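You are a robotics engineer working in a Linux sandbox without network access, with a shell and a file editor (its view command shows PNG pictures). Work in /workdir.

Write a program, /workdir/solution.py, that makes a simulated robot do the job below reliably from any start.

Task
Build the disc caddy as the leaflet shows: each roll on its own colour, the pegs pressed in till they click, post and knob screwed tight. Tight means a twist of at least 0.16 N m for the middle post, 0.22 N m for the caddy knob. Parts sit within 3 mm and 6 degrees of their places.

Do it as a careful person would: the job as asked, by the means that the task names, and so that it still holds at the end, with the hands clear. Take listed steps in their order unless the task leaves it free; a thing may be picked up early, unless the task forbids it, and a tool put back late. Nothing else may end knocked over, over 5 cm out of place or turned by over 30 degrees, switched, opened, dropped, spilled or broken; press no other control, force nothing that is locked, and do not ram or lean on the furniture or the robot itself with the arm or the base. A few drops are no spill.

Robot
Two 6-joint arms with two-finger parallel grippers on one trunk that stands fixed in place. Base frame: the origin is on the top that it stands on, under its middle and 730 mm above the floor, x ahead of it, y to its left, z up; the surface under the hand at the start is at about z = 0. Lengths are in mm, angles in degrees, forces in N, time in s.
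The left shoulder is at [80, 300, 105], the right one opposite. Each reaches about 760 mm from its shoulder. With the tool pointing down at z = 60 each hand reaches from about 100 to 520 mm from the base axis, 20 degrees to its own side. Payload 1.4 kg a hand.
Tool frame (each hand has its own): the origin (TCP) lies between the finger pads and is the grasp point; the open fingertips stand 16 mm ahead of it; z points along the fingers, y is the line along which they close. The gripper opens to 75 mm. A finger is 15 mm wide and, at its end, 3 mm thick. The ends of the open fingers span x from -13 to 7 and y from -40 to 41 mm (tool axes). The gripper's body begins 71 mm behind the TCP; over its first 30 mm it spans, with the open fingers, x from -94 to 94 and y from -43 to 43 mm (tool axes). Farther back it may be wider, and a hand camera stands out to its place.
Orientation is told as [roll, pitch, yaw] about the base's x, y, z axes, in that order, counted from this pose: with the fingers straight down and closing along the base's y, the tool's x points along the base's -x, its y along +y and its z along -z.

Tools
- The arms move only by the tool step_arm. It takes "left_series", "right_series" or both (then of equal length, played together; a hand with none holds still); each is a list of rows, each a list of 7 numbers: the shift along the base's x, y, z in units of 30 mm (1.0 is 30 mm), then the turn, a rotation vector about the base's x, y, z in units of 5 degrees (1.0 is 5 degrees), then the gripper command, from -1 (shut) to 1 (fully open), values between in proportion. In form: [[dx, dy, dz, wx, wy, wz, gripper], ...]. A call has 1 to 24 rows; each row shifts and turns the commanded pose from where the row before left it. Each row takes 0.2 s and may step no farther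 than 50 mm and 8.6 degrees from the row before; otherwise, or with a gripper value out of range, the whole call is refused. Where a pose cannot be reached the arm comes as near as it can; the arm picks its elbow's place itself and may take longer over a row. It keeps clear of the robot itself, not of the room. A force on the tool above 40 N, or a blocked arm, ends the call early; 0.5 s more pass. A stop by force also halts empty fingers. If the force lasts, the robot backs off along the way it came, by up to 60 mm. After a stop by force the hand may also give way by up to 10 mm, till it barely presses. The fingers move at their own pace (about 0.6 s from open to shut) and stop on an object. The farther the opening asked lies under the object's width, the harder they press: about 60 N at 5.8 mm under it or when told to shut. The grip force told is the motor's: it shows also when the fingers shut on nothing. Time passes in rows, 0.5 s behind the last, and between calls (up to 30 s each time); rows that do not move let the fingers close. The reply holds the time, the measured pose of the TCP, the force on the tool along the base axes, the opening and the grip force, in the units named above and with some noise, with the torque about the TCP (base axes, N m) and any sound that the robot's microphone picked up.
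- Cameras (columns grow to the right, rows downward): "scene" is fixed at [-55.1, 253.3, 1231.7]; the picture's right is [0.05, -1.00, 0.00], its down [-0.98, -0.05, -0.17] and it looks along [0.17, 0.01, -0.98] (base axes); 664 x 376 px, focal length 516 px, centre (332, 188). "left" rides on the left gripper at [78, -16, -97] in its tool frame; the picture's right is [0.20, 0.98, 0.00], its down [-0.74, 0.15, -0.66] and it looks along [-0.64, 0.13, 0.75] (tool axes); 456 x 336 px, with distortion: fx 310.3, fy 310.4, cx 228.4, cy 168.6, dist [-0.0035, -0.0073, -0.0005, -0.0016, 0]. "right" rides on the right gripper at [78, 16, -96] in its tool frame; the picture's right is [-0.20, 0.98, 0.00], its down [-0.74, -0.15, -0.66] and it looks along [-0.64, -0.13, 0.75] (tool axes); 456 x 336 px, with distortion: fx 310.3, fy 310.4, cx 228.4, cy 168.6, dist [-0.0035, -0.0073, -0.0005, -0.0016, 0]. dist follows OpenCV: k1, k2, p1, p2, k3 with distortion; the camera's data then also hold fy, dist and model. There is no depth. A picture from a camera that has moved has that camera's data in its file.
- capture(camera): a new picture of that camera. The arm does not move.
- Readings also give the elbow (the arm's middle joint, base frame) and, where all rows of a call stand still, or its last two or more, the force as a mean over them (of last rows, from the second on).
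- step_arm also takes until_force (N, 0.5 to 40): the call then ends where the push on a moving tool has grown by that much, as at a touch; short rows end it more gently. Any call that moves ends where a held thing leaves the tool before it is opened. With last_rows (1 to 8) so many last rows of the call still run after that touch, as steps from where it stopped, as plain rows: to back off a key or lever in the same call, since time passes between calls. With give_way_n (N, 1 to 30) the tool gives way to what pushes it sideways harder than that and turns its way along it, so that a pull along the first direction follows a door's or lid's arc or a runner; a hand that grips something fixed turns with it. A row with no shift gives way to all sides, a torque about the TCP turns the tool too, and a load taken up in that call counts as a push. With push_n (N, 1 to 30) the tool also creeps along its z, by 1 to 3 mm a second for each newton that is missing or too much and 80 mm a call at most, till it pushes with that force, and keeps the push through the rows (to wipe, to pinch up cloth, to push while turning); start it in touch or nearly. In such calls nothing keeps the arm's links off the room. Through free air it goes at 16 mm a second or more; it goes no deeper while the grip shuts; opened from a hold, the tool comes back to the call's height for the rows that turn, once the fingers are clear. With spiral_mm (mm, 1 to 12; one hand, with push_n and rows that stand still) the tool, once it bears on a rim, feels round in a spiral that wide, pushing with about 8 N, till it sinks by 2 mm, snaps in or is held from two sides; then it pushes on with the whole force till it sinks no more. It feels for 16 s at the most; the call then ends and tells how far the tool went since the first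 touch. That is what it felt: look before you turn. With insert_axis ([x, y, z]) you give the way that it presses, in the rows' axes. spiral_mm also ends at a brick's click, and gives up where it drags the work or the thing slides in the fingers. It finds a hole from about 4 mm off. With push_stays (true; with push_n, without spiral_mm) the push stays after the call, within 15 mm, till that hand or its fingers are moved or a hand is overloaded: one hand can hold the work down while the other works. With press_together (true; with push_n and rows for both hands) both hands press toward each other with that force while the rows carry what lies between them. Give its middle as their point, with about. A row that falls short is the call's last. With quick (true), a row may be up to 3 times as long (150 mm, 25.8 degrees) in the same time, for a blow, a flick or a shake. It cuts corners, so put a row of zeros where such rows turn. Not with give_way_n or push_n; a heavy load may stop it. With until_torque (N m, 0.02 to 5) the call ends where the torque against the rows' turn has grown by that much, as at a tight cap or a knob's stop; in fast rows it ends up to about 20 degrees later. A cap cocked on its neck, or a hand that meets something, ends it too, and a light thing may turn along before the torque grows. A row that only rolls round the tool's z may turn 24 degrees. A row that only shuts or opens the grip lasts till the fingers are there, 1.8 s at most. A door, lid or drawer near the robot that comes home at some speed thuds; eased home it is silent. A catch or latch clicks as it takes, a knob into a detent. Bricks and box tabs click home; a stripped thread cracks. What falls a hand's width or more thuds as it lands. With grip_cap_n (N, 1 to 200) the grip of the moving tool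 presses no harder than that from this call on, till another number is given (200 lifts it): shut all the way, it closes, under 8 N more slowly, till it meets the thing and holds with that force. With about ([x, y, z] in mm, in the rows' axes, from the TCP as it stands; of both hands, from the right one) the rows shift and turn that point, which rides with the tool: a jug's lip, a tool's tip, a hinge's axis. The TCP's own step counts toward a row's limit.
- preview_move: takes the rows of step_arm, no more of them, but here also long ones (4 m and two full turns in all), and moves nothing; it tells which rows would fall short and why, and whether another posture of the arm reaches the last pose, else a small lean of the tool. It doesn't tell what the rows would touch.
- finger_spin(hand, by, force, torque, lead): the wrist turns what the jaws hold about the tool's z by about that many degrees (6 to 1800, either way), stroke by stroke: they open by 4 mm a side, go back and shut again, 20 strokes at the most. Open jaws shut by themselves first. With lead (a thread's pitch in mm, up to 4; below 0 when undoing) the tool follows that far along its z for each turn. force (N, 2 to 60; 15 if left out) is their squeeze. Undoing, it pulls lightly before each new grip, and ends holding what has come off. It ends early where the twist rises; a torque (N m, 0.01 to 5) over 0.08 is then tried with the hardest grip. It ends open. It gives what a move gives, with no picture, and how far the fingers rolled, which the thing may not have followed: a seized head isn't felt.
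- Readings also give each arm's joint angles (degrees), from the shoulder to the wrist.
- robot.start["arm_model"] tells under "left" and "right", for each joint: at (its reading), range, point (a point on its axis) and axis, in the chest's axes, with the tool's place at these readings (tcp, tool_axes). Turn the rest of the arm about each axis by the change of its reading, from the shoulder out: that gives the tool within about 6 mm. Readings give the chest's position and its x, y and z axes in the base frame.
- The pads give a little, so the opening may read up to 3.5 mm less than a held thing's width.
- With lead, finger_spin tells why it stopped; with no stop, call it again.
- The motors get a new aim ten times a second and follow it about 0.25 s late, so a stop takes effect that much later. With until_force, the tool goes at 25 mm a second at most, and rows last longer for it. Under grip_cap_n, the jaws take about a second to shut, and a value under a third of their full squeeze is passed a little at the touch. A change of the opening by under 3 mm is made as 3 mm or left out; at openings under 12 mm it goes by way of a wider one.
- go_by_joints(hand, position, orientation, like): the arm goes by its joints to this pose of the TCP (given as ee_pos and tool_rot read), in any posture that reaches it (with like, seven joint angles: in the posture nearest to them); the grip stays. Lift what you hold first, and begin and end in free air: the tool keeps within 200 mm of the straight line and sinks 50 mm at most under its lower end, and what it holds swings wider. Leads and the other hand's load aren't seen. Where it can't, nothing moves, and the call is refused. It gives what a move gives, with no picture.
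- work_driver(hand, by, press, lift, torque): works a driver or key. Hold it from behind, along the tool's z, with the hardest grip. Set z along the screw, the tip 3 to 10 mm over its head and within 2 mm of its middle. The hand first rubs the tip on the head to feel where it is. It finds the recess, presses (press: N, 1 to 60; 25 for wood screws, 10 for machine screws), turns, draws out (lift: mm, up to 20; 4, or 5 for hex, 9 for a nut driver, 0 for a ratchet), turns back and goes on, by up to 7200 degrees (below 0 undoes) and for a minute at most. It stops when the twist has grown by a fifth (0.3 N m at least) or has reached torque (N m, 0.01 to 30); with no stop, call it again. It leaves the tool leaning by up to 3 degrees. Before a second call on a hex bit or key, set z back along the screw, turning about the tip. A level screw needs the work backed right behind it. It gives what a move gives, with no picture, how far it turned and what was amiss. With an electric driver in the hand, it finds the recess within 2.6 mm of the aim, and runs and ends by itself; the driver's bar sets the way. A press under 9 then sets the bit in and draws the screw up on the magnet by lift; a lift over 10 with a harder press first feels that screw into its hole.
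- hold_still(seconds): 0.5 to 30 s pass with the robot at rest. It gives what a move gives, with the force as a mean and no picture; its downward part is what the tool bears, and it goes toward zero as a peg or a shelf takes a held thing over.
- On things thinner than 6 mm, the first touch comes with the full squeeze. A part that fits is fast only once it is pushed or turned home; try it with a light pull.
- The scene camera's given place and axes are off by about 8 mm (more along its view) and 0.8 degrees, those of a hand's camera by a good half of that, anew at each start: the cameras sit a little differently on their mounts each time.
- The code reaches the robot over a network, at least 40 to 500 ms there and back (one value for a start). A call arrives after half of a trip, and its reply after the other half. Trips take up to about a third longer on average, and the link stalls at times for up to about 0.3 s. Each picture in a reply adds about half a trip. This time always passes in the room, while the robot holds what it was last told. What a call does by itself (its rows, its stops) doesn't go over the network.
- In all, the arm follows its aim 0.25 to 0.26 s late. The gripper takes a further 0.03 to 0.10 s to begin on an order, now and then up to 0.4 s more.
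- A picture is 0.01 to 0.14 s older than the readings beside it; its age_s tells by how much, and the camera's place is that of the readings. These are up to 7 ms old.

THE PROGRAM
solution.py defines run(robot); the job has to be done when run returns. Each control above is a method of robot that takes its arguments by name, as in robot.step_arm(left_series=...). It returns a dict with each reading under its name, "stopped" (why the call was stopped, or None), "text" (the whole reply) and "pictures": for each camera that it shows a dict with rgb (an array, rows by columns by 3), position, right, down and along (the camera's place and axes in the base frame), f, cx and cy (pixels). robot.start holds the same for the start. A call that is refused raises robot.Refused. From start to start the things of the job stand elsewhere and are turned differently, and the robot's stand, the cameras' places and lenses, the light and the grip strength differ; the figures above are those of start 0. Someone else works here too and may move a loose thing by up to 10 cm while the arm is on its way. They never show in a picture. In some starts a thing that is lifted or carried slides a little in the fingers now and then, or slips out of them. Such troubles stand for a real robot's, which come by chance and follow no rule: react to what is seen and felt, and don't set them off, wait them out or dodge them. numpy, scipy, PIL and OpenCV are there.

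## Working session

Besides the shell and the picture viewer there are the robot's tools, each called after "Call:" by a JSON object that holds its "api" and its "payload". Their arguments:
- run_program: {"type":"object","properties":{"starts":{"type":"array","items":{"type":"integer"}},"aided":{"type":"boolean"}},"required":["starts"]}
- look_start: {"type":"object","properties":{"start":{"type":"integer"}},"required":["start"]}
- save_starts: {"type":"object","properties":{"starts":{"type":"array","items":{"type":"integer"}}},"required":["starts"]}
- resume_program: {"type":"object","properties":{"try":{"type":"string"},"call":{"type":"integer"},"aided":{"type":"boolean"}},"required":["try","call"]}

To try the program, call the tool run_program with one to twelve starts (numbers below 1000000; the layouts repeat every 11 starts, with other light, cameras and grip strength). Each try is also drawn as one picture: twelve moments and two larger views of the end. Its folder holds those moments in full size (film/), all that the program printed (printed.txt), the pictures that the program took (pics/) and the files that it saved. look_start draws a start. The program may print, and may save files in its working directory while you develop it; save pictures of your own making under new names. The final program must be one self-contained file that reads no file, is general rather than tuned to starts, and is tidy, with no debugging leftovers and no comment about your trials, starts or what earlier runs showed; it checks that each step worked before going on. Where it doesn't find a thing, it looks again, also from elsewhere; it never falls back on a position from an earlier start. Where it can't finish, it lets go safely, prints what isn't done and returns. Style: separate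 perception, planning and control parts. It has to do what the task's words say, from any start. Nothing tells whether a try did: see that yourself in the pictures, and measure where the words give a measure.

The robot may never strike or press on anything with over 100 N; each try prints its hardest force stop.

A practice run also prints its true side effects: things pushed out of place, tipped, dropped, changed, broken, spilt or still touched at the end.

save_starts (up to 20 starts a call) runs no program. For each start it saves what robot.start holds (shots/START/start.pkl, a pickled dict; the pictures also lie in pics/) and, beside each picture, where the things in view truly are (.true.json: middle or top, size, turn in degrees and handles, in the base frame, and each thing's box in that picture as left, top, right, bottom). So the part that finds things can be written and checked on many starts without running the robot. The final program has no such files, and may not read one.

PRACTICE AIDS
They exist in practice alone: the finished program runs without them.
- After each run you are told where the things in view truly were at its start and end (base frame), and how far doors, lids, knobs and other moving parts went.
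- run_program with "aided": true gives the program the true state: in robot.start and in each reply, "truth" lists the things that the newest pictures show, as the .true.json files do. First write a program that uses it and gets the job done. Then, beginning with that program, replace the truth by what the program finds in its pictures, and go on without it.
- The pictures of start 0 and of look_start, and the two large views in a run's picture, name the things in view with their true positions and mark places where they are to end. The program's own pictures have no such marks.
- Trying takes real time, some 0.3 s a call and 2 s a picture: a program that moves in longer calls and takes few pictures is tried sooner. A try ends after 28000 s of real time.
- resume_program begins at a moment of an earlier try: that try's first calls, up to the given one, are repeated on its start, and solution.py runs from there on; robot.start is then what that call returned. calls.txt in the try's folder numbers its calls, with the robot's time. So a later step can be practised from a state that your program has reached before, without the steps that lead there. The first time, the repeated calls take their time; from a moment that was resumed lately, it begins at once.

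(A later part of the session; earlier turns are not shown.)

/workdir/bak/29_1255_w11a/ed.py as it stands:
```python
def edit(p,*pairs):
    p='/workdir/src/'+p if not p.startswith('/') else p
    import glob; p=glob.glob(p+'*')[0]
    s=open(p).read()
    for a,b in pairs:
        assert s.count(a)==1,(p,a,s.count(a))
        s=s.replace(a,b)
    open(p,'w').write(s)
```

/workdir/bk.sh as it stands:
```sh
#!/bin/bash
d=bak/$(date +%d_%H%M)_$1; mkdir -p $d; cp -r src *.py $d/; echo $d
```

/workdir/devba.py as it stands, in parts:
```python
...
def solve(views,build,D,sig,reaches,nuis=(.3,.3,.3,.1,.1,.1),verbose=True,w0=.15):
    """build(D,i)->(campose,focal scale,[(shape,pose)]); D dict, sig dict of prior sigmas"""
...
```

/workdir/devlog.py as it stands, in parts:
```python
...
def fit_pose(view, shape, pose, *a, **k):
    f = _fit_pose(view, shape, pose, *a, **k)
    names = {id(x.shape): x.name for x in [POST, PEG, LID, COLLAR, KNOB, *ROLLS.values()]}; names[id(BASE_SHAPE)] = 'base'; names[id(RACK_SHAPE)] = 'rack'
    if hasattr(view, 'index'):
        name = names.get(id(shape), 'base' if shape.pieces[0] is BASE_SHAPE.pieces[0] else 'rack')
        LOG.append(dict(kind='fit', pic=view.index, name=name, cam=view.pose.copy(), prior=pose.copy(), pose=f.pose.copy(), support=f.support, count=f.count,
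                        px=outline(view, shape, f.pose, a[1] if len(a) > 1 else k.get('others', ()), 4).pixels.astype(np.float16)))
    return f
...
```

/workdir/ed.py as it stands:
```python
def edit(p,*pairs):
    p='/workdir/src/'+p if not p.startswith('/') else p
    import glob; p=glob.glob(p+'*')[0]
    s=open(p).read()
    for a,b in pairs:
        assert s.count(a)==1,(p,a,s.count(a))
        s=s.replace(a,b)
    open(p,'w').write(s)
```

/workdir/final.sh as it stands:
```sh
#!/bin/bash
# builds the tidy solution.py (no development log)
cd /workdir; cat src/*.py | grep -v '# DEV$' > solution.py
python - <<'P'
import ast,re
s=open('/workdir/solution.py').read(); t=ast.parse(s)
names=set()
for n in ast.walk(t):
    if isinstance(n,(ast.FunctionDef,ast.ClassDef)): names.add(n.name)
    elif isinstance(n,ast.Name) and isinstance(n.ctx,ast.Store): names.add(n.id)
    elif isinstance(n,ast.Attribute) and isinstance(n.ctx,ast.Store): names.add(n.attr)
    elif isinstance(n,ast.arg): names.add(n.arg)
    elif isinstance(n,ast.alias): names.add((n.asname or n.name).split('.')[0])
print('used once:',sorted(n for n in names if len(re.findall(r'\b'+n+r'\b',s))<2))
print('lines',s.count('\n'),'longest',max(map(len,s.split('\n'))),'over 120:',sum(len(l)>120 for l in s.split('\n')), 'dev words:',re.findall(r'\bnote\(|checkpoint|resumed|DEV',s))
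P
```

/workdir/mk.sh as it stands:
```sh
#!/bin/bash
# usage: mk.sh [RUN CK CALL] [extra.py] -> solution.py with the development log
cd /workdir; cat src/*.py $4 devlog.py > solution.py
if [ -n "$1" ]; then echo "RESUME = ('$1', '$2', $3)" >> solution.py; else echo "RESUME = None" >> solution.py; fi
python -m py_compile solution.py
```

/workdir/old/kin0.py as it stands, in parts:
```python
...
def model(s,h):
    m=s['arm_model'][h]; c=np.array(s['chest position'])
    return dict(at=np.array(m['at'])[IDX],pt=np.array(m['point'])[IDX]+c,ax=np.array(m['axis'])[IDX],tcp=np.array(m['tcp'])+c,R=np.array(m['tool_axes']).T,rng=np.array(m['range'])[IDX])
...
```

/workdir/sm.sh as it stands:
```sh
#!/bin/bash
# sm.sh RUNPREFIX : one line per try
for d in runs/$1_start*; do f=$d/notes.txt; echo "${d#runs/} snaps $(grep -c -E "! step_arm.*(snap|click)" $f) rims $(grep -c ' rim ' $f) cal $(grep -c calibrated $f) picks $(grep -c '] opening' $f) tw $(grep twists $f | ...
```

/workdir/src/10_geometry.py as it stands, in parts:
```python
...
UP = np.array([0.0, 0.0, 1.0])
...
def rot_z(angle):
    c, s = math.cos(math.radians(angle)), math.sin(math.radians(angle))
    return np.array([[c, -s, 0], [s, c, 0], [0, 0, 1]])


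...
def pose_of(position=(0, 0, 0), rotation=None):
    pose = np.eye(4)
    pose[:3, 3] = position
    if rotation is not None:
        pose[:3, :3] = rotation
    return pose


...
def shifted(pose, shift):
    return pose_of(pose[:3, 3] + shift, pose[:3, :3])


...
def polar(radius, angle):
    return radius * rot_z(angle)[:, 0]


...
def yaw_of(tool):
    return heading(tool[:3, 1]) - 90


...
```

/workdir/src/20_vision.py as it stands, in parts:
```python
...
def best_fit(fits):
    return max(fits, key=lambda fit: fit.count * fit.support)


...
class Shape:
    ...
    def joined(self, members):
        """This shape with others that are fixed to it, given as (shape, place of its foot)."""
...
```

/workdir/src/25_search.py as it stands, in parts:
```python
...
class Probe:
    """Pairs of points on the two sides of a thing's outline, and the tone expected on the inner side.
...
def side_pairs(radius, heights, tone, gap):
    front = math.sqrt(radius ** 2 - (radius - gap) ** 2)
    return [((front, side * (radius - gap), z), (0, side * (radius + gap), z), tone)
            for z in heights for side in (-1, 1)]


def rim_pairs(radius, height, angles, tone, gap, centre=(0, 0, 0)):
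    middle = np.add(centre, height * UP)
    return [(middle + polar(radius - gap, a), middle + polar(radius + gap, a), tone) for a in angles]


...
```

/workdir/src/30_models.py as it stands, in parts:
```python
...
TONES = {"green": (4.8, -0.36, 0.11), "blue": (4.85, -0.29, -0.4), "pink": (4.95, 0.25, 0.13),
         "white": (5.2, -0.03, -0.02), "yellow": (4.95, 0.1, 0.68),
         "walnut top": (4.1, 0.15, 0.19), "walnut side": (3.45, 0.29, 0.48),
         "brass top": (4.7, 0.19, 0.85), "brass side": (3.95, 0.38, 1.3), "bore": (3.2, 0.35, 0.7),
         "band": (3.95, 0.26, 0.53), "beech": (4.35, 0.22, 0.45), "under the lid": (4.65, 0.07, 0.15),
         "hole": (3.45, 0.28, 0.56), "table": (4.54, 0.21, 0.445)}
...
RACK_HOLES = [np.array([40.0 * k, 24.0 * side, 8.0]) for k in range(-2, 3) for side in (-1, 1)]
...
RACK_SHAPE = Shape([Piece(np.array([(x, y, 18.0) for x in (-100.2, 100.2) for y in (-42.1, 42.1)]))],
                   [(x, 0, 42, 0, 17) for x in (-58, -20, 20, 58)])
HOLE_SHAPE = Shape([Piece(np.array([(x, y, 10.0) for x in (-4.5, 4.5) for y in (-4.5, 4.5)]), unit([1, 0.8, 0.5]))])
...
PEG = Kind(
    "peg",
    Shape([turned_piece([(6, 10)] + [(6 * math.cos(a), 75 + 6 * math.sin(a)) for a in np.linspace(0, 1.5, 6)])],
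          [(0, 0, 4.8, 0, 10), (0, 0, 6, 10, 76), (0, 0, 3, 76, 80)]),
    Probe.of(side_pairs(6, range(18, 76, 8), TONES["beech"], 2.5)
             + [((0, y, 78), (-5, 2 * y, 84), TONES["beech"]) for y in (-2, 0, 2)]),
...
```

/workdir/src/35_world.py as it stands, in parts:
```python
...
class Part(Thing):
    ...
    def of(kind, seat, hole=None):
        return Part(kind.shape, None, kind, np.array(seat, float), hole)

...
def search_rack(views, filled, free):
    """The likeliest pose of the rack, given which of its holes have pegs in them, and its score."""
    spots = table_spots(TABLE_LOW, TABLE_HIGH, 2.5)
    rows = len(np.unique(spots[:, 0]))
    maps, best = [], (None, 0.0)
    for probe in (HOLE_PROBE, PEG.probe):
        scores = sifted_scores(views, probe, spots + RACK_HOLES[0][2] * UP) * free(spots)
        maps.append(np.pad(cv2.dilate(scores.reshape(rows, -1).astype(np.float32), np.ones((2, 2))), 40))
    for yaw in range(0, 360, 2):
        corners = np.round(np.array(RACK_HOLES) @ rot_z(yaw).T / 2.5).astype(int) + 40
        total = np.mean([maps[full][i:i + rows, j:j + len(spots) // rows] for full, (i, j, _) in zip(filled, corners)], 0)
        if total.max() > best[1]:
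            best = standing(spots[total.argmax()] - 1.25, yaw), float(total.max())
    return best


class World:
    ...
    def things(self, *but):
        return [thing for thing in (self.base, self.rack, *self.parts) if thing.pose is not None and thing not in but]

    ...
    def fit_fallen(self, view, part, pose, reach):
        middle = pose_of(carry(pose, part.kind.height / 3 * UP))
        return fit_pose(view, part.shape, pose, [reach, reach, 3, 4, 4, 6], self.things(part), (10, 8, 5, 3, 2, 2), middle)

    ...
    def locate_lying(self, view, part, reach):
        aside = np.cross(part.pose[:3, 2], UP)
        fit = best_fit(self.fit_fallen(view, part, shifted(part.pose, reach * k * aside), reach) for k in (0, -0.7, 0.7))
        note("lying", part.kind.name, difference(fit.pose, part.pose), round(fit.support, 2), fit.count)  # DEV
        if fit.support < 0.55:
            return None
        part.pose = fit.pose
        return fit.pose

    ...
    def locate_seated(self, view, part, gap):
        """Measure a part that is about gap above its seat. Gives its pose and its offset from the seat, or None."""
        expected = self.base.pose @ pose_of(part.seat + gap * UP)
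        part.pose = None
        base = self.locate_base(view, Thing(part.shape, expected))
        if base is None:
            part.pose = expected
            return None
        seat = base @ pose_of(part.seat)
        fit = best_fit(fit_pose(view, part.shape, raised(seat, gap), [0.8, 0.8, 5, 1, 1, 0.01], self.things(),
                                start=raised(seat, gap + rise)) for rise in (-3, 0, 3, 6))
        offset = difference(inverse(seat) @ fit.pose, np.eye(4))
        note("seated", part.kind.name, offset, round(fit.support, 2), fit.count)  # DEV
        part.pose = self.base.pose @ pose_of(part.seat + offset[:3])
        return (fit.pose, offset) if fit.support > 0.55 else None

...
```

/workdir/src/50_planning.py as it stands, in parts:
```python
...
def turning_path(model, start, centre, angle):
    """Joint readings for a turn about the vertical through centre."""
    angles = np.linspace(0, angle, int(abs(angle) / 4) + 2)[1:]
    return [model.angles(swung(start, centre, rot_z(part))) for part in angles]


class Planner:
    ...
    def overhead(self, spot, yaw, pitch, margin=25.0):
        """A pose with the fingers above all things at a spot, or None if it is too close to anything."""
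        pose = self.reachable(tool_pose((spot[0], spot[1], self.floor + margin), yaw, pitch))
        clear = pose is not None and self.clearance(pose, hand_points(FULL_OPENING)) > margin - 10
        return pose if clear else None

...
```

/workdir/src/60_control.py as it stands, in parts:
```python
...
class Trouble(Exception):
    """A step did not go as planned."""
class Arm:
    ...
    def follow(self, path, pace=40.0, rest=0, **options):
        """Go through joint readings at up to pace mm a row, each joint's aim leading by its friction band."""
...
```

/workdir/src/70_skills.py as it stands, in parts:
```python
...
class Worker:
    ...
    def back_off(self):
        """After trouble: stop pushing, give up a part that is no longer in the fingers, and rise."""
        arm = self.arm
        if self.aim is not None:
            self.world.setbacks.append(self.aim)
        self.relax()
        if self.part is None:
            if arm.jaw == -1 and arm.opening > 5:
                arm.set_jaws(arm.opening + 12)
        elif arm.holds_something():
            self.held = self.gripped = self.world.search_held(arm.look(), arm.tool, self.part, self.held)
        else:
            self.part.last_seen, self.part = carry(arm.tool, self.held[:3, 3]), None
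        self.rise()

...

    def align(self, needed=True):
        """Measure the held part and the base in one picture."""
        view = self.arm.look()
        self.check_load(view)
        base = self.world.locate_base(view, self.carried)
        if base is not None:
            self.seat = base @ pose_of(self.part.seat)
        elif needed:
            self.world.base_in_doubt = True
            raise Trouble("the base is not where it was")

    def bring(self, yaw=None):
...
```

```bash
cd /workdir && ./bk.sh w11b && ./final.sh && awk 'length>120 {print FILENAME":"FNR": "$0}' src/*.py | grep -v '# DEV$'
```

```text
bak/29_1333_w11b
used once: []
lines 2298 longest 127 over 120: 11 dev words: []
src/20_vision.py:195:             step = np.linalg.solve(rates.T @ (rates * weight[:, None]) + prior, rates.T @ (weight * gap) - prior @ drift)
src/30_models.py:166:     Probe.of(side_pairs(13, (4, 10), TONES["brass side"], 3) + rim_pairs(13, 16, range(90, 271, 45), TONES["brass top"], 4)
src/35_world.py:91:         total = np.mean([maps[full][i:i + rows, j:j + len(spots) // rows] for full, (i, j, _) in zip(filled, corners)], 0)
src/35_world.py:209:         return fit_pose(view, part.shape, pose, [reach, reach, 3, 4, 4, 6], self.things(part), (10, 8, 5, 3, 2, 2), middle)
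src/35_world.py:257:         """Measure a loose part that is expected within reach of where it was. Gives its pose in this picture, or None."""
src/35_world.py:275:         fit = best_fit(self.fit_fallen(view, part, shifted(part.pose, reach * k * aside), reach) for k in (0, -0.7, 0.7))
src/35_world.py:285:         shape = RACK_SHAPE.joined((PEG.shape if peg in pegs else HOLE_SHAPE, hole) for peg, hole in zip(self.pegs, RACK_HOLES))
src/50_planning.py:116:                 tipped = tipped @ pose_of(rotation=rot_z(math.copysign(1.3 * excess + 0.5, q[5] * self.model.chain.sign)))
src/50_planning.py:174:         chains = [(0, *stops, 1) for count in range(3) for stops in itertools.permutations(range(2, len(stations)), count)]
src/50_planning.py:227:         for bearing, reach, yaw, pitch in itertools.product(range(-90, 91, 15), (190, 260), range(-100, 101, 50), (0, 14)):
src/70_skills.py:338:         return arm.follow(turning_path(arm.model, arm.tool, centre, yaw - arm.model.bearing(centre) - twist), pace, **options)
```

```bash
cd /workdir && python - <<'P'
from ed import edit
edit('20',('''            step = np.linalg.solve(rates.T @ (rates * weight[:, None]) + prior, rates.T @ (weight * gap) - prior @ drift)
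''','''            weighted = rates.T * weight
            step = np.linalg.solve(weighted @ rates + prior, weighted @ gap - prior @ drift)
'''))
edit('30',('''    Probe.of(side_pairs(13, (4, 10), TONES["brass side"], 3) + rim_pairs(13, 16, range(90, 271, 45), TONES["brass top"], 4)
''','''    Probe.of(side_pairs(13, (4, 10), TONES["brass side"], 3)
             + rim_pairs(13, 16, range(90, 271, 45), TONES["brass top"], 4)
'''))
edit('35',
('''    rows = len(np.unique(spots[:, 0]))
''','''    rows, columns = (len(np.unique(spots[:, k])) for k in (0, 1))
'''),
('''j:j + len(spots) // rows] for''','''j:j + columns] for'''),
('''        return fit_pose(view, part.shape, pose, [reach, reach, 3, 4, 4, 6], self.things(part), (10, 8, 5, 3, 2, 2), middle)
''','''        return fit_pose(view, part.shape, pose, [reach, reach, 3, 4, 4, 6], self.things(part),
                        (10, 8, 5, 3, 2, 2), middle)
'''),
('''"""Measure a loose part that is expected within reach of where it was. Gives its pose in this picture, or None."""''',
 '''"""Measure a loose part within reach of where it was. Gives its pose as this picture has it, or None."""'''),
('''        aside = np.cross(part.pose[:3, 2], UP)
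        fit = best_fit(self.fit_fallen(view, part, shifted(part.pose, reach * k * aside), reach) for k in (0, -0.7, 0.7))
''','''        aside = 0.7 * reach * np.cross(part.pose[:3, 2], UP)
        fit = best_fit(self.fit_fallen(view, part, shifted(part.pose, k * aside), reach) for k in (0, -1, 1))
'''),
('''        shape = RACK_SHAPE.joined((PEG.shape if peg in pegs else HOLE_SHAPE, hole) for peg, hole in zip(self.pegs, RACK_HOLES))
''','''        shape = RACK_SHAPE.joined(zip((PEG.shape if peg in pegs else HOLE_SHAPE for peg in self.pegs), RACK_HOLES))
'''),
)
edit('50',
('''                tipped = tipped @ pose_of(rotation=rot_z(math.copysign(1.3 * excess + 0.5, q[5] * self.model.chain.sign)))
''','''                untwist = math.copysign(1.3 * excess + 0.5, q[5] * self.model.chain.sign)
                tipped = tipped @ pose_of(rotation=rot_z(untwist))
'''),
('''        chains = [(0, *stops, 1) for count in range(3) for stops in itertools.permutations(range(2, len(stations)), count)]
''','''        chains = [(0, *stops, 1) for count in range(3)
                  for stops in itertools.permutations(range(2, len(stations)), count)]
'''),
('''        for bearing, reach, yaw, pitch in itertools.product(range(-90, 91, 15), (190, 260), range(-100, 101, 50), (0, 14)):
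            pose = self.overhead(foot + polar(reach, bearing), bearing + yaw, pitch) if reach < 200 or pitch else None
''','''        stances = [(190, 0), (190, 14), (260, 14)]
        for bearing, yaw, (reach, pitch) in itertools.product(range(-90, 91, 15), range(-100, 101, 50), stances):
            pose = self.overhead(foot + polar(reach, bearing), bearing + yaw, pitch)
'''),
)
edit('70',
('''        arm = self.arm
        twist = (yaw_of(arm.tool) - arm.model.bearing(centre) + 180) % 360 - 180
        return arm.follow(turning_path(arm.model, arm.tool, centre, yaw - arm.model.bearing(centre) - twist), pace, **options)
''','''        arm, bearing = self.arm, self.arm.model.bearing(centre)
        twist = (yaw_of(arm.tool) - bearing + 180) % 360 - 180
        return arm.follow(turning_path(arm.model, arm.tool, centre, yaw - bearing - twist), pace, **options)
'''),
('''    def align(self, needed=True):
''','''    def align(self):
'''),
('''        if base is not None:
            self.seat = base @ pose_of(self.part.seat)
        elif needed:
            self.world.base_in_doubt = True
            raise Trouble("the base is not where it was")
''','''        if base is None:
            self.world.base_in_doubt = True
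            raise Trouble("the base is not where it was")
        self.seat = base @ pose_of(self.part.seat)
'''),
)
P
grep -n "align(" src/*.py; ./final.sh; python fake.py 1 2>&1 | tail -3 | cut -c1-200; ./mk.sh
```

```text
src/70_skills.py:184:    def align(self):
src/70_skills.py:202:        self.align()
src/70_skills.py:209:            self.align()
used once: []
lines 2303 longest 120 over 120: 0 dev words: []
1 t 919 calls 443 pv 115 cpu 57 {'joint': (1.7, 'green roll', 125), 'hand': (8.0, 'collar', 395), 'load': (8.1, 'peg', 219)}
```

Call:
{"api": "run_program", "payload": {"starts": [79,84,85,86,87,88,89,90,91,92,93,94]}}

```text
start 79: the program ran to its end; ended at 1433 s after 824 calls; force stops 0; side effects: none; picture: runs/059_start79/film.png
truly, at the start (base frame, mm): caddy base middle [322.0, 357.0, 18.0], turned -95.0 degrees; disc roll middle [296.0, 115.0, 24.0], turned 97.0 degrees; disc roll middle [134.0, 224.0, 24.0], turned 99.0 degrees; disc roll middle [214.0, 187.0, 24.0], turned 93.0 degrees; disc roll middle [107.0, 121.0, 24.0], turned 54.0 degrees; disc roll middle [320.0, 184.0, 24.0], turned 91.0 degrees; caddy lid middle [427.0, 602.0, 13.0], turned 86.0 degrees; brass collar middle [354.0, 70.0, 8.0], turned 82.0 degrees; guide peg middle [164.0, 708.0, 48.0], turned 75.0 degrees; guide peg middle [154.0, 670.0, 48.0], turned 75.0 degrees; guide peg middle [144.0, 631.0, 48.0], turned 75.0 degrees; guide peg middle [133.0, 593.0, 48.0], turned 75.0 degrees; guide peg middle [123.0, 554.0, 48.0], turned 75.0 degrees; guide peg middle [211.0, 696.0, 48.0], turned 75.0 degrees; guide peg middle [200.0, 657.0, 48.0], turned 75.0 degrees; guide peg middle [190.0, 619.0, 48.0], turned 75.0 degrees
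truly, at the end (base frame, mm): caddy base middle [322.0, 357.0, 18.0], turned -95.0 degrees; disc roll middle [264.0, 362.0, 46.0], turned -89.0 degrees; disc roll middle [365.0, 319.0, 46.0], turned 162.0 degrees; disc roll middle [372.0, 385.0, 46.0], turned 131.0 degrees; disc roll middle [309.0, 412.0, 46.0], turned 138.0 degrees; caddy lid middle [322.0, 357.0, 127.0], turned 57.0 degrees; brass collar middle [322.0, 357.0, 148.0], turned 124.0 degrees; guide peg middle [407.0, 380.0, 64.0], turned 106.0 degrees; guide peg middle [370.0, 283.0, 64.0], turned -9.0 degrees; guide peg middle [240.0, 389.0, 64.0], turned 25.0 degrees; guide peg middle [235.0, 340.0, 64.0], turned 59.0 degrees; guide peg middle [280.0, 434.0, 64.0], turned -11.0 degrees; guide peg middle [383.0, 421.0, 65.0], turned 23.0 degrees; middle post middle [322.0, 357.0, 94.0], turned -158.0 degrees; caddy knob middle [322.0, 357.0, 175.0], turned -169.0 degrees; tree foot middle [305.0, -378.0, 16.0], turned -90.0 degrees
The caddy is built.

start 84: the program ran to its end; ended at 1313 s after 855 calls; force stops 0; side effects: none; picture: runs/059_start84/film.png
truly, at the start (base frame, mm): caddy base middle [281.0, 265.0, 18.0], turned -92.0 degrees; disc roll middle [305.0, 21.0, 24.0], turned 81.0 degrees; disc roll middle [94.0, 136.0, 24.0], turned 126.0 degrees; disc roll middle [303.0, 98.0, 24.0], turned 82.0 degrees; disc roll middle [195.0, -8.0, 24.0], turned 98.0 degrees; disc roll middle [392.0, 84.0, 24.0], turned 108.0 degrees; caddy lid middle [406.0, 522.0, 13.0], turned 89.0 degrees; brass collar middle [399.0, 4.0, 8.0], turned 110.0 degrees; guide peg middle [208.0, 626.0, 48.0], turned 69.0 degrees; guide peg middle [194.0, 589.0, 48.0], turned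 69.0 degrees; guide peg middle [180.0, 552.0, 48.0], turned 69.0 degrees; guide peg middle [165.0, 514.0, 48.0], turned 69.0 degrees; guide peg middle [151.0, 477.0, 48.0], turned 69.0 degrees; guide peg middle [253.0, 609.0, 48.0], turned 69.0 degrees; guide peg middle [239.0, 572.0, 48.0], turned 69.0 degrees; middle post middle [319.0, -95.0, 72.0], turned 92.0 degrees
truly, at the end (base frame, mm): caddy base middle [281.0, 265.0, 18.0], turned -92.0 degrees; disc roll middle [223.0, 267.0, 46.0], turned -1.0 degrees; disc roll middle [261.0, 212.0, 46.0], turned 173.0 degrees; disc roll middle [328.0, 230.0, 46.0], turned 124.0 degrees; disc roll middle [329.0, 298.0, 46.0], turned 166.0 degrees; disc roll middle [265.0, 320.0, 46.0], turned -153.0 degrees; caddy lid middle [281.0, 265.0, 127.0], turned 46.0 degrees; brass collar middle [281.0, 266.0, 148.0], turned 147.0 degrees; guide peg middle [365.0, 293.0, 64.0], turned 80.0 degrees; guide peg middle [333.0, 194.0, 64.0], turned 2.0 degrees; guide peg middle [229.0, 194.0, 64.0], turned -29.0 degrees; guide peg middle [197.0, 293.0, 64.0], turned 34.0 degrees; guide peg middle [281.0, 354.0, 64.0], turned 12.0 degrees; guide peg middle [363.0, 232.0, 64.0], turned 49.0 degrees; guide peg middle [274.0, 177.0, 64.0], turned -21.0 degrees; guide peg middle [195.0, 245.0, 64.0], turned -48.0 degrees
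The caddy is built.

start 85: the program ran to its end; ended at 1290 s after 913 calls; force stops 0; side effects: none; picture: runs/059_start85/film.png
truly, at the start (base frame, mm): caddy base middle [283.0, 153.0, 18.0], turned -83.0 degrees; disc roll middle [295.0, -97.0, 24.0], turned 89.0 degrees; disc roll middle [106.0, 83.0, 24.0], turned 96.0 degrees; disc roll middle [264.0, -15.0, 24.0], turned 115.0 degrees; disc roll middle [159.0, -103.0, 24.0], turned 69.0 degrees; disc roll middle [368.0, -12.0, 24.0], turned 88.0 degrees; caddy lid middle [419.0, 441.0, 13.0], turned 86.0 degrees; brass collar middle [385.0, -79.0, 8.0], turned 109.0 degrees; guide peg middle [146.0, 507.0, 48.0], turned 112.0 degrees; guide peg middle [161.0, 470.0, 48.0], turned 112.0 degrees; guide peg middle [192.0, 396.0, 48.0], turned 112.0 degrees; guide peg middle [207.0, 359.0, 48.0], turned 112.0 degrees; guide peg middle [190.0, 525.0, 48.0], turned 112.0 degrees; guide peg middle [205.0, 488.0, 48.0], turned 112.0 degrees; guide peg middle [221.0, 451.0, 48.0], turned 112.0 degrees; guide peg middle [236.0, 414.0, 48.0], turned 112.0 degrees
truly, at the end (base frame, mm): caddy base middle [283.0, 153.0, 18.0], turned -83.0 degrees; disc roll middle [224.0, 146.0, 46.0], turned 17.0 degrees; disc roll middle [271.0, 97.0, 46.0], turned 116.0 degrees; disc roll middle [333.0, 126.0, 46.0], turned 104.0 degrees; disc roll middle [324.0, 193.0, 46.0], turned 148.0 degrees; disc roll middle [258.0, 205.0, 46.0], turned -152.0 degrees; caddy lid middle [283.0, 154.0, 127.0], turned -76.0 degrees; brass collar middle [283.0, 154.0, 148.0], turned 33.0 degrees; guide peg middle [345.0, 91.0, 64.0], turned 58.0 degrees; guide peg middle [195.0, 167.0, 64.0], turned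 1.0 degrees; guide peg middle [268.0, 241.0, 64.0], turned 28.0 degrees; guide peg middle [328.0, 229.0, 65.0], turned 45.0 degrees; guide peg middle [369.0, 134.0, 64.0], turned 13.0 degrees; guide peg middle [225.0, 220.0, 64.0], turned 89.0 degrees; middle post middle [283.0, 153.0, 94.0], turned 173.0 degrees; caddy knob middle [283.0, 153.0, 175.0], turned -180.0 degrees
The caddy is built.

start 86: the program ran to its end; ended at 1716 s after 1036 calls; force stops 0; side effects: none; picture: runs/059_start86/film.png
truly, at the start (base frame, mm): caddy base middle [260.0, 47.0, 18.0], turned -88.0 degrees; disc roll middle [294.0, -179.0, 24.0], turned 75.0 degrees; disc roll middle [154.0, -114.0, 24.0], turned 102.0 degrees; disc roll middle [291.0, -107.0, 24.0], turned 88.0 degrees; disc roll middle [168.0, -195.0, 24.0], turned 83.0 degrees; disc roll middle [396.0, -104.0, 24.0], turned 94.0 degrees; caddy lid middle [482.0, 301.0, 13.0], turned 99.0 degrees; brass collar middle [375.0, -166.0, 8.0], turned 85.0 degrees; guide peg middle [246.0, 362.0, 48.0], turned 74.0 degrees; guide peg middle [235.0, 324.0, 48.0], turned 74.0 degrees; guide peg middle [223.0, 286.0, 48.0], turned 74.0 degrees; guide peg middle [212.0, 247.0, 48.0], turned 74.0 degrees; guide peg middle [201.0, 209.0, 48.0], turned 74.0 degrees; middle post middle [371.0, -300.0, 72.0], turned 78.0 degrees; caddy knob middle [225.0, -305.0, 19.0], turned 90.0 degrees; blossom disc middle [362.0, -388.0, 35.0], turned -90.0 degrees
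truly, at the end (base frame, mm): caddy base middle [260.0, 47.0, 18.0], turned -88.0 degrees; disc roll middle [203.0, 46.0, 46.0], turned 133.0 degrees; disc roll middle [245.0, -8.0, 46.0], turned 53.0 degrees; disc roll middle [309.0, 15.0, 46.0], turned 74.0 degrees; disc roll middle [306.0, 82.0, 46.0], turned 85.0 degrees; disc roll middle [240.0, 102.0, 46.0], turned 41.0 degrees; caddy lid middle [261.0, 47.0, 127.0], turned 47.0 degrees; brass collar middle [261.0, 48.0, 148.0], turned 61.0 degrees; guide peg middle [342.0, 80.0, 64.0], turned -48.0 degrees; guide peg middle [317.0, -21.0, 64.0], turned 73.0 degrees; guide peg middle [213.0, -28.0, 64.0], turned -39.0 degrees; guide peg middle [175.0, 69.0, 64.0], turned -36.0 degrees; guide peg middle [255.0, 135.0, 64.0], turned 118.0 degrees; guide peg middle [344.0, 19.0, 64.0], turned -101.0 degrees; guide peg middle [260.0, -41.0, 65.0], turned -20.0 degrees; guide peg middle [176.0, 21.0, 64.0], turned -20.0 degrees
Trouble: the green roll is not where it was
The caddy is built.

start 87: the program ran to its end; ended at 1268 s after 905 calls; force stops 0; side effects: none; picture: runs/059_start87/film.png
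truly, at the start (base frame, mm): caddy base middle [297.0, 262.0, 18.0], turned -93.0 degrees; disc roll middle [290.0, 10.0, 24.0], turned 77.0 degrees; disc roll middle [125.0, 133.0, 24.0], turned 101.0 degrees; disc roll middle [273.0, 84.0, 24.0], turned 86.0 degrees; disc roll middle [187.0, 2.0, 24.0], turned 50.0 degrees; disc roll middle [384.0, 95.0, 24.0], turned 72.0 degrees; caddy lid middle [433.0, 531.0, 13.0], turned 90.0 degrees; brass collar middle [352.0, -2.0, 8.0], turned 79.0 degrees; guide peg middle [121.0, 588.0, 48.0], turned 108.0 degrees; guide peg middle [146.0, 512.0, 48.0], turned 108.0 degrees; guide peg middle [158.0, 474.0, 48.0], turned 108.0 degrees; middle post middle [436.0, -24.0, 72.0], turned 111.0 degrees; caddy knob middle [132.0, -75.0, 19.0], turned 62.0 degrees; blossom disc middle [381.0, -288.0, 35.0], turned -90.0 degrees; blossom disc middle [343.0, -288.0, 35.0], turned -90.0 degrees; blossom disc middle [305.0, -288.0, 35.0], turned -90.0 degrees
truly, at the end (base frame, mm): caddy base middle [297.0, 262.0, 18.0], turned -93.0 degrees; disc roll middle [240.0, 264.0, 46.0], turned -2.0 degrees; disc roll middle [276.0, 207.0, 46.0], turned 128.0 degrees; disc roll middle [341.0, 225.0, 46.0], turned 138.0 degrees; disc roll middle [345.0, 292.0, 46.0], turned 118.0 degrees; disc roll middle [281.0, 318.0, 46.0], turned 169.0 degrees; caddy lid middle [297.0, 262.0, 127.0], turned 49.0 degrees; brass collar middle [296.0, 262.0, 148.0], turned 115.0 degrees; guide peg middle [213.0, 291.0, 64.0], turned -25.0 degrees; guide peg middle [298.0, 350.0, 64.0], turned 52.0 degrees; guide peg middle [381.0, 288.0, 64.0], turned 78.0 degrees; guide peg middle [378.0, 227.0, 64.0], turned 43.0 degrees; guide peg middle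 [289.0, 174.0, 64.0], turned 17.0 degrees; guide peg middle [252.0, 338.0, 64.0], turned 74.0 degrees; middle post middle [297.0, 262.0, 94.0], turned -157.0 degrees; caddy knob middle [297.0, 262.0, 175.0], turned 99.0 degrees
Trouble: the yellow roll is not where it was
The caddy is built.

start 88: the program ran to its end; ended at 1647 s after 1004 calls; force stops 0; side effects: none; picture: runs/059_start88/film.png
truly, at the start (base frame, mm): caddy base middle [283.0, 427.0, 18.0], turned -92.0 degrees; disc roll middle [227.0, 147.0, 24.0], turned 96.0 degrees; disc roll middle [172.0, 244.0, 24.0], turned 96.0 degrees; disc roll middle [243.0, 248.0, 24.0], turned 85.0 degrees; disc roll middle [114.0, 126.0, 24.0], turned 86.0 degrees; disc roll middle [351.0, 251.0, 24.0], turned 100.0 degrees; caddy lid middle [321.0, 715.0, 13.0], turned 97.0 degrees; brass collar middle [365.0, 179.0, 8.0], turned 81.0 degrees; guide peg middle [72.0, 715.0, 48.0], turned 90.0 degrees; guide peg middle [72.0, 675.0, 48.0], turned 90.0 degrees; guide peg middle [72.0, 635.0, 48.0], turned 90.0 degrees; guide peg middle [72.0, 595.0, 48.0], turned 90.0 degrees; guide peg middle [72.0, 555.0, 48.0], turned 90.0 degrees; guide peg middle [120.0, 715.0, 48.0], turned 90.0 degrees; guide peg middle [120.0, 675.0, 48.0], turned 90.0 degrees; guide peg middle [120.0, 635.0, 48.0], turned 90.0 degrees
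truly, at the end (base frame, mm): caddy base middle [283.0, 427.0, 18.0], turned -92.0 degrees; disc roll middle [225.0, 428.0, 46.0], turned 127.0 degrees; disc roll middle [262.0, 372.0, 46.0], turned 104.0 degrees; disc roll middle [328.0, 390.0, 46.0], turned 106.0 degrees; disc roll middle [332.0, 458.0, 46.0], turned 159.0 degrees; disc roll middle [268.0, 482.0, 46.0], turned 179.0 degrees; caddy lid middle [283.0, 426.0, 127.0], turned 84.0 degrees; brass collar middle [283.0, 426.0, 148.0], turned 158.0 degrees; guide peg middle [334.0, 355.0, 64.0], turned 98.0 degrees; guide peg middle [231.0, 356.0, 64.0], turned 15.0 degrees; guide peg middle [276.0, 339.0, 64.0], turned 14.0 degrees; guide peg middle [199.0, 455.0, 65.0], turned 52.0 degrees; guide peg middle [340.0, 494.0, 64.0], turned 23.0 degrees; guide peg middle [367.0, 454.0, 64.0], turned 125.0 degrees; guide peg middle [365.0, 393.0, 64.0], turned 11.0 degrees; guide peg middle [197.0, 406.0, 64.0], turned 70.0 degrees
Trouble: stopped on the way: stopped in row 5 (left hand): the held thing left the tool; the commanded pose is now the measured one
The caddy is built.

start 89: the program ran to its end; ended at 1408 s after 968 calls; force stops 0; side effects: none; picture: runs/059_start89/film.png
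truly, at the start (base frame, mm): caddy base middle [271.0, 271.0, 18.0], turned -95.0 degrees; disc roll middle [274.0, -3.0, 24.0], turned 86.0 degrees; disc roll middle [100.0, 146.0, 24.0], turned 88.0 degrees; disc roll middle [259.0, 116.0, 24.0], turned 91.0 degrees; disc roll middle [122.0, 42.0, 24.0], turned 100.0 degrees; disc roll middle [364.0, 59.0, 24.0], turned 64.0 degrees; caddy lid middle [434.0, 539.0, 13.0], turned 82.0 degrees; brass collar middle [376.0, -11.0, 8.0], turned 64.0 degrees; guide peg middle [171.0, 600.0, 48.0], turned 96.0 degrees; guide peg middle [175.0, 561.0, 48.0], turned 96.0 degrees; guide peg middle [179.0, 521.0, 48.0], turned 96.0 degrees; guide peg middle [183.0, 481.0, 48.0], turned 96.0 degrees; guide peg middle [187.0, 441.0, 48.0], turned 96.0 degrees; guide peg middle [219.0, 605.0, 48.0], turned 96.0 degrees; guide peg middle [223.0, 565.0, 48.0], turned 96.0 degrees; guide peg middle [227.0, 526.0, 48.0], turned 96.0 degrees
truly, at the end (base frame, mm): caddy base middle [270.0, 271.0, 18.0], turned -95.0 degrees; disc roll middle [213.0, 276.0, 46.0], turned 7.0 degrees; disc roll middle [247.0, 218.0, 46.0], turned 124.0 degrees; disc roll middle [313.0, 232.0, 46.0], turned 134.0 degrees; disc roll middle [319.0, 301.0, 46.0], turned 171.0 degrees; disc roll middle [256.0, 328.0, 46.0], turned 165.0 degrees; caddy lid middle [270.0, 271.0, 127.0], turned 48.0 degrees; brass collar middle [270.0, 271.0, 148.0], turned 103.0 degrees; guide peg middle [319.0, 197.0, 65.0], turned 40.0 degrees; guide peg middle [215.0, 203.0, 64.0], turned 38.0 degrees; guide peg middle [188.0, 303.0, 64.0], turned -31.0 degrees; guide peg middle [275.0, 359.0, 64.0], turned 53.0 degrees; guide peg middle [331.0, 336.0, 64.0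], turned 54.0 degrees; guide peg middle [356.0, 294.0, 64.0], turned 80.0 degrees; guide peg middle [350.0, 234.0, 64.0], turned 41.0 degrees; guide peg middle [259.0, 184.0, 64.0], turned 12.0 degrees
Trouble: the knob is not where it was
The caddy is built.

start 90: the program ran to its end; ended at 1255 s after 851 calls; force stops 0; side effects: none; picture: runs/059_start90/film.png
truly, at the start (base frame, mm): caddy base middle [322.0, 357.0, 18.0], turned -95.0 degrees; disc roll middle [296.0, 115.0, 24.0], turned 97.0 degrees; disc roll middle [134.0, 224.0, 24.0], turned 99.0 degrees; disc roll middle [214.0, 187.0, 24.0], turned 93.0 degrees; disc roll middle [107.0, 121.0, 24.0], turned 54.0 degrees; disc roll middle [320.0, 184.0, 24.0], turned 91.0 degrees; caddy lid middle [427.0, 602.0, 13.0], turned 86.0 degrees; brass collar middle [354.0, 70.0, 8.0], turned 82.0 degrees; guide peg middle [123.0, 554.0, 48.0], turned 75.0 degrees; middle post middle [426.0, 43.0, 72.0], turned 93.0 degrees; caddy knob middle [287.0, 11.0, 19.0], turned 87.0 degrees; blossom disc middle [381.0, -187.0, 35.0], turned -90.0 degrees; blossom disc middle [343.0, -187.0, 35.0], turned -90.0 degrees; tree foot middle [305.0, -378.0, 16.0], turned -90.0 degrees; leaflet middle [574.0, -317.0, 133.0], turned -90.0 degrees; blossom rack middle [305.0, -187.0, 12.0], turned -90.0 degrees
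truly, at the end (base frame, mm): caddy base middle [322.0, 357.0, 18.0], turned -95.0 degrees; disc roll middle [264.0, 363.0, 46.0], turned -90.0 degrees; disc roll middle [300.0, 305.0, 46.0], turned -23.0 degrees; disc roll middle [372.0, 386.0, 46.0], turned 161.0 degrees; disc roll middle [309.0, 414.0, 46.0], turned -143.0 degrees; caddy lid middle [322.0, 357.0, 127.0], turned 58.0 degrees; brass collar middle [323.0, 357.0, 148.0], turned 125.0 degrees; guide peg middle [407.0, 380.0, 64.0], turned 109.0 degrees; guide peg middle [267.0, 288.0, 64.0], turned -3.0 degrees; guide peg middle [240.0, 389.0, 64.0], turned 25.0 degrees; guide peg middle [327.0, 445.0, 64.0], turned 56.0 degrees; guide peg middle [235.0, 340.0, 64.0], turned 59.0 degrees; guide peg middle [280.0, 434.0, 64.0], turned 39.0 degrees; guide peg middle [383.0, 421.0, 64.0], turned 24.0 degrees; middle post middle [322.0, 357.0, 94.0], turned -158.0 degrees; caddy knob middle [322.0, 357.0, 175.0], turned -159.0 degrees
The caddy is built.

start 91: the program ran to its end; ended at 1258 s after 856 calls; force stops 0; side effects: none; picture: runs/059_start91/film.png
truly, at the start (base frame, mm): caddy base middle [297.0, 276.0, 18.0], turned -91.0 degrees; disc roll middle [321.0, 17.0, 24.0], turned 86.0 degrees; disc roll middle [115.0, 109.0, 24.0], turned 126.0 degrees; disc roll middle [290.0, 112.0, 24.0], turned 83.0 degrees; disc roll middle [209.0, 62.0, 24.0], turned 102.0 degrees; disc roll middle [372.0, 121.0, 24.0], turned 73.0 degrees; caddy lid middle [401.0, 532.0, 13.0], turned 95.0 degrees; brass collar middle [393.0, 35.0, 8.0], turned 101.0 degrees; guide peg middle [146.0, 588.0, 48.0], turned 95.0 degrees; guide peg middle [149.0, 548.0, 48.0], turned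 95.0 degrees; guide peg middle [153.0, 508.0, 48.0], turned 95.0 degrees; guide peg middle [156.0, 468.0, 48.0], turned 95.0 degrees; guide peg middle [160.0, 429.0, 48.0], turned 95.0 degrees; guide peg middle [194.0, 592.0, 48.0], turned 95.0 degrees; guide peg middle [197.0, 552.0, 48.0], turned 95.0 degrees; guide peg middle [201.0, 512.0, 48.0], turned 95.0 degrees
truly, at the end (base frame, mm): caddy base middle [296.0, 276.0, 18.0], turned -91.0 degrees; disc roll middle [239.0, 277.0, 46.0], turned 7.0 degrees; disc roll middle [277.0, 221.0, 46.0], turned 132.0 degrees; disc roll middle [342.0, 241.0, 46.0], turned 126.0 degrees; disc roll middle [345.0, 309.0, 46.0], turned 168.0 degrees; disc roll middle [280.0, 331.0, 46.0], turned 167.0 degrees; caddy lid middle [296.0, 276.0, 127.0], turned 53.0 degrees; brass collar middle [296.0, 276.0, 148.0], turned 133.0 degrees; guide peg middle [349.0, 205.0, 64.0], turned 25.0 degrees; guide peg middle [245.0, 204.0, 65.0], turned 34.0 degrees; guide peg middle [212.0, 303.0, 65.0], turned -35.0 degrees; guide peg middle [295.0, 365.0, 64.0], turned 43.0 degrees; guide peg middle [380.0, 305.0, 64.0], turned 53.0 degrees; guide peg middle [378.0, 244.0, 64.0], turned 33.0 degrees; guide peg middle [291.0, 188.0, 64.0], turned 5.0 degrees; guide peg middle [211.0, 254.0, 64.0], turned 17.0 degrees
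The caddy is built.

start 92: the program ran to its end; ended at 1462 s after 907 calls; force stops 0; side effects: none; picture: runs/059_start92/film.png
truly, at the start (base frame, mm): caddy base middle [318.0, 265.0, 18.0], turned -88.0 degrees; disc roll middle [307.0, -5.0, 24.0], turned 89.0 degrees; disc roll middle [124.0, 135.0, 24.0], turned 84.0 degrees; disc roll middle [205.0, 107.0, 24.0], turned 104.0 degrees; disc roll middle [221.0, -4.0, 24.0], turned 100.0 degrees; disc roll middle [295.0, 74.0, 24.0], turned 96.0 degrees; caddy lid middle [432.0, 516.0, 13.0], turned 93.0 degrees; brass collar middle [397.0, 6.0, 8.0], turned 122.0 degrees; guide peg middle [171.0, 592.0, 48.0], turned 66.0 degrees; guide peg middle [155.0, 556.0, 48.0], turned 66.0 degrees; guide peg middle [138.0, 519.0, 48.0], turned 66.0 degrees; guide peg middle [122.0, 483.0, 48.0], turned 66.0 degrees; guide peg middle [105.0, 447.0, 48.0], turned 66.0 degrees; guide peg middle [215.0, 573.0, 48.0], turned 66.0 degrees; guide peg middle [199.0, 536.0, 48.0], turned 66.0 degrees; guide peg middle [182.0, 500.0, 48.0], turned 66.0 degrees
truly, at the end (base frame, mm): caddy base middle [318.0, 265.0, 18.0], turned -88.0 degrees; disc roll middle [261.0, 262.0, 46.0], turned 16.0 degrees; disc roll middle [302.0, 210.0, 46.0], turned 126.0 degrees; disc roll middle [364.0, 233.0, 46.0], turned 84.0 degrees; disc roll middle [362.0, 300.0, 46.0], turned 160.0 degrees; disc roll middle [298.0, 319.0, 46.0], turned -148.0 degrees; caddy lid middle [318.0, 264.0, 127.0], turned 60.0 degrees; brass collar middle [318.0, 264.0, 148.0], turned 147.0 degrees; guide peg middle [399.0, 298.0, 64.0], turned 23.0 degrees; guide peg middle [374.0, 197.0, 65.0], turned -28.0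 degrees; guide peg middle [271.0, 190.0, 64.0], turned -39.0 degrees; guide peg middle [232.0, 286.0, 64.0], turned 19.0 degrees; guide peg middle [311.0, 353.0, 64.0], turned -36.0 degrees; guide peg middle [402.0, 238.0, 64.0], turned 6.0 degrees; guide peg middle [318.0, 177.0, 64.0], turned -22.0 degrees; guide peg middle [234.0, 238.0, 64.0], turned -23.0 degrees
The caddy is built.

start 93: the program ran to its end; ended at 1260 s after 915 calls; force stops 0; side effects: none; picture: runs/059_start93/film.png
truly, at the start (base frame, mm): caddy base middle [298.0, 257.0, 18.0], turned -81.0 degrees; disc roll middle [337.0, -38.0, 24.0], turned 119.0 degrees; disc roll middle [122.0, 160.0, 24.0], turned 117.0 degrees; disc roll middle [252.0, 74.0, 24.0], turned 88.0 degrees; disc roll middle [156.0, 62.0, 24.0], turned 56.0 degrees; disc roll middle [370.0, 69.0, 24.0], turned 111.0 degrees; caddy lid middle [414.0, 531.0, 13.0], turned 82.0 degrees; guide peg middle [98.0, 447.0, 48.0], turned 58.0 degrees; caddy knob middle [176.0, -55.0, 19.0], turned 89.0 degrees; blossom disc middle [381.0, -288.0, 35.0], turned -90.0 degrees; blossom disc middle [343.0, -288.0, 35.0], turned -90.0 degrees; blossom disc middle [305.0, -288.0, 35.0], turned -90.0 degrees; blossom rack middle [305.0, -288.0, 12.0], turned -90.0 degrees; blossom disc middle [362.0, -188.0, 35.0], turned -90.0 degrees; blossom disc middle [267.0, -288.0, 35.0], turned -90.0 degrees; blossom disc middle [324.0, -188.0, 35.0], turned -90.0 degrees
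truly, at the end (base frame, mm): caddy base middle [298.0, 257.0, 18.0], turned -81.0 degrees; disc roll middle [240.0, 249.0, 46.0], turned 39.0 degrees; disc roll middle [289.0, 200.0, 46.0], turned 153.0 degrees; disc roll middle [349.0, 230.0, 46.0], turned 69.0 degrees; disc roll middle [338.0, 298.0, 46.0], turned 126.0 degrees; disc roll middle [272.0, 308.0, 47.0], turned -113.0 degrees; caddy lid middle [299.0, 257.0, 127.0], turned 40.0 degrees; brass collar middle [298.0, 257.0, 148.0], turned 101.0 degrees; guide peg middle [375.0, 300.0, 64.0], turned -9.0 degrees; guide peg middle [210.0, 268.0, 64.0], turned -68.0 degrees; guide peg middle [281.0, 344.0, 64.0], turned -40.0 degrees; guide peg middle [385.0, 240.0, 64.0], turned 16.0 degrees; guide peg middle [218.0, 220.0, 64.0], turned -22.0 degrees; guide peg middle [238.0, 322.0, 65.0], turned 1.0 degrees; middle post middle [298.0, 257.0, 94.0], turned 172.0 degrees; caddy knob middle [298.0, 257.0, 175.0], turned 179.0 degrees
The caddy is built.

start 94: the program ran to its end; ended at 1732 s after 1104 calls; force stops 0; side effects: none; picture: runs/059_start94/film.png
truly, at the start (base frame, mm): caddy base middle [248.0, 312.0, 18.0], turned -97.0 degrees; disc roll middle [270.0, 44.0, 24.0], turned 84.0 degrees; disc roll middle [156.0, 136.0, 24.0], turned 78.0 degrees; disc roll middle [254.0, 148.0, 24.0], turned 94.0 degrees; disc roll middle [190.0, 52.0, 24.0], turned 84.0 degrees; disc roll middle [374.0, 140.0, 24.0], turned 101.0 degrees; caddy lid middle [385.0, 576.0, 13.0], turned 86.0 degrees; brass collar middle [352.0, 52.0, 8.0], turned 107.0 degrees; guide peg middle [95.0, 658.0, 48.0], turned 104.0 degrees; guide peg middle [105.0, 619.0, 48.0], turned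 104.0 degrees; guide peg middle [114.0, 581.0, 48.0], turned 104.0 degrees; guide peg middle [124.0, 542.0, 48.0], turned 104.0 degrees; guide peg middle [134.0, 503.0, 48.0], turned 104.0 degrees; guide peg middle [141.0, 670.0, 48.0], turned 104.0 degrees; guide peg middle [151.0, 631.0, 48.0], turned 104.0 degrees; guide peg middle [161.0, 592.0, 48.0], turned 104.0 degrees
truly, at the end (base frame, mm): caddy base middle [248.0, 312.0, 18.0], turned -97.0 degrees; disc roll middle [190.0, 319.0, 46.0], turned -98.0 degrees; disc roll middle [223.0, 261.0, 46.0], turned 37.0 degrees; disc roll middle [291.0, 272.0, 46.0], turned 57.0 degrees; disc roll middle [299.0, 339.0, 46.0], turned 140.0 degrees; disc roll middle [236.0, 368.0, 46.0], turned -172.0 degrees; caddy lid middle [248.0, 311.0, 127.0], turned 49.0 degrees; brass collar middle [248.0, 311.0, 148.0], turned 162.0 degrees; guide peg middle [294.0, 236.0, 64.0], turned -74.0 degrees; guide peg middle [190.0, 245.0, 64.0], turned 31.0 degrees; guide peg middle [167.0, 346.0, 64.0], turned 87.0 degrees; guide peg middle [256.0, 400.0, 64.0], turned 85.0 degrees; guide peg middle [311.0, 374.0, 64.0], turned 47.0 degrees; guide peg middle [334.0, 332.0, 65.0], turned -100.0 degrees; guide peg middle [327.0, 272.0, 64.0], turned 73.0 degrees; guide peg middle [234.0, 225.0, 64.0], turned 5.0 degrees
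Trouble: stopped on the way: stopped in row 5 (left hand): the held thing left the tool; the commanded pose is now the measured one
Trouble: stopped on the way: stopped in row 6 (left hand): the held thing left the tool; the commanded pose is now the measured one
The caddy is built.
```

```bash
cd /workdir && ./bk.sh w11c && ./sm.sh 059; tail -2 solution.py; for s in 86 88 94; do echo "-- $s"; grep -A6 TROUBLE runs/059_start$s/notes.txt | grep -v "settle\|preview\|fallen" | cut -c1-150 | head -12; done
```

```text
bak/29_1415_w11c
059_start79 snaps 10 rims 0 cal 1 picks 19 tw 0.43 0.48  z 0.02 -0.14 0 
059_start84 snaps 10 rims 0 cal 1 picks 19 tw  0.52  z -0.38 -0.01 0 
059_start85 snaps 10 rims 0 cal 1 picks 19 tw 0.45 0.44  z -0.1 -0.45 0 
059_start86 snaps 10 rims 1 cal 2 picks 21 tw 0.43 0.49  z -0.32 -0.42 0 [297 p64 t556] TROUBLE the green roll is not where it was 
059_start87 snaps 10 rims 2 cal 1 picks 19 tw 0.46 0.43  z -0.26 -0.33 0 [232 p44 t366] TROUBLE the yellow roll is not where it was 
059_start88 snaps 10 rims 2 cal 1 picks 20 tw 0.76 0.43  z -0.06 -0.01 0 [793 p117 t1197] TROUBLE stopped on the way: stopped in row  
059_start89 snaps 10 rims 3 cal 1 picks 19 tw 0.47 0.46  z 0.32 0.07 0 [791 p129 t1056] TROUBLE the knob is not where it was 
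059_start90 snaps 10 rims 1 cal 1 picks 19 tw  0.43  z 0.55 -0.06 0 
059_start91 snaps 10 rims 0 cal 1 picks 19 tw 0.46 0.48  z 0.69 -0.12 0 
059_start92 snaps 10 rims 2 cal 1 picks 19 tw 0.46 0.52  z -0.09 0.81 0 
059_start93 snaps 10 rims 3 cal 1 picks 19 tw 0.44 0.51  z 0.31 -0.11 0 
059_start94 snaps 10 rims 0 cal 1 picks 21 tw 0.39 0.47  z 0.21 0.05 1 [308 p44 t512] TROUBLE stopped on the way: stopped in row 5  [416 p63 t658] TROUBLE stopped on the way: stopped in row 6  
    return job
RESUME = None
-- 86
[297 p64 t556] TROUBLE the green roll is not where it was
[307 p67 t575] search green roll [(173.0, -200.0, 0.0, 0.7), (183.0, -248.0, 0.0, 0.17)]
[307 p67 t575] grip green roll 40 27
[310 p68 t581] locate green roll [-3.91 -0.59  1.2 ] 0.96 165 0.58
[314 p69 t587] locate green roll [-0.13  2.11  4.57] 0.95 303 0.45
[316 p70 t590] locate green roll [1.27 0.87 3.3 ] 0.69 236 0.26
[316 p70 t590] grasp miss 2.2025017409907117 [-0.07 -0.08 -0.2 ]
-- 88
[793 p117 t1197] TROUBLE stopped on the way: stopped in row 5 (left hand): the held thing left the tool; the commanded pose is now the measured one
[803 p120 t1212] search lid [(328.0, 716.0, 0.0, 0.74), (358.0, 826.0, 0.0, 0.3)]
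[803 p120 t1212] grip lid 20 38
[806 p121 t1218] locate lid [-0.23 -5.35  2.68] 0.99 217 0.7
[809 p122 t1222] locate lid [-0.86  0.08  1.32] 0.94 292 0.7
[811 p123 t1225] locate lid [-0.49  0.38  1.05] 0.9 257 0.63
[811 p123 t1225] grasp miss 0.848854242304412 [-0.24  0.12 -0.05]
-- 94
[308 p44 t512] TROUBLE stopped on the way: stopped in row 5 (left hand): the held thing left the tool; the commanded pose is now the measured one
[316 p47 t527] search yellow roll [(263.0, 149.0, 0.0, 0.76), (258.0, 179.0, 0.0, 0.27)]
[319 p47 t527] grip yellow roll 8 40
[322 p48 t534] locate yellow roll [0.48 0.61 0.3 ] 0.94 166 0.71
--
[416 p63 t658] TROUBLE stopped on the way: stopped in row 6 (left hand): the held thing left the tool; the commanded pose is now the measured one
[425 p66 t675] search white roll [(162.0, 113.0, 0.0, 0.69), (167.0, 143.0, 0.0, 0.14)]
```

```bash
cd /workdir && for d in runs/059_*; do echo "${d#runs/} $(grep twists $d/notes.txt | sed 's/.*twists//' | tr -s ' ' | awk '{printf "%s ", $(NF)=="]"?$(NF-1):$NF}') fallen-searches $(grep -c '] fallen' $d/notes.txt)"; done
```

```text
059_start79 0.43] 0.48]  fallen-searches 0
059_start84 0.4 0.52]  fallen-searches 0
059_start85 0.45] 0.44]  fallen-searches 10
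059_start86 0.43] 0.49]  fallen-searches 10
059_start87 0.46] 0.43]  fallen-searches 0
059_start88 0.76] 0.43]  fallen-searches 0
059_start89 0.47] 0.46]  fallen-searches 0
059_start90 0.4 0.43]  fallen-searches 0
059_start91 0.46] 0.48]  fallen-searches 0
059_start92 0.46] 0.52]  fallen-searches 0
059_start93 0.44] 0.51]  fallen-searches 0
059_start94 0.39] 0.47]  fallen-searches 0
```

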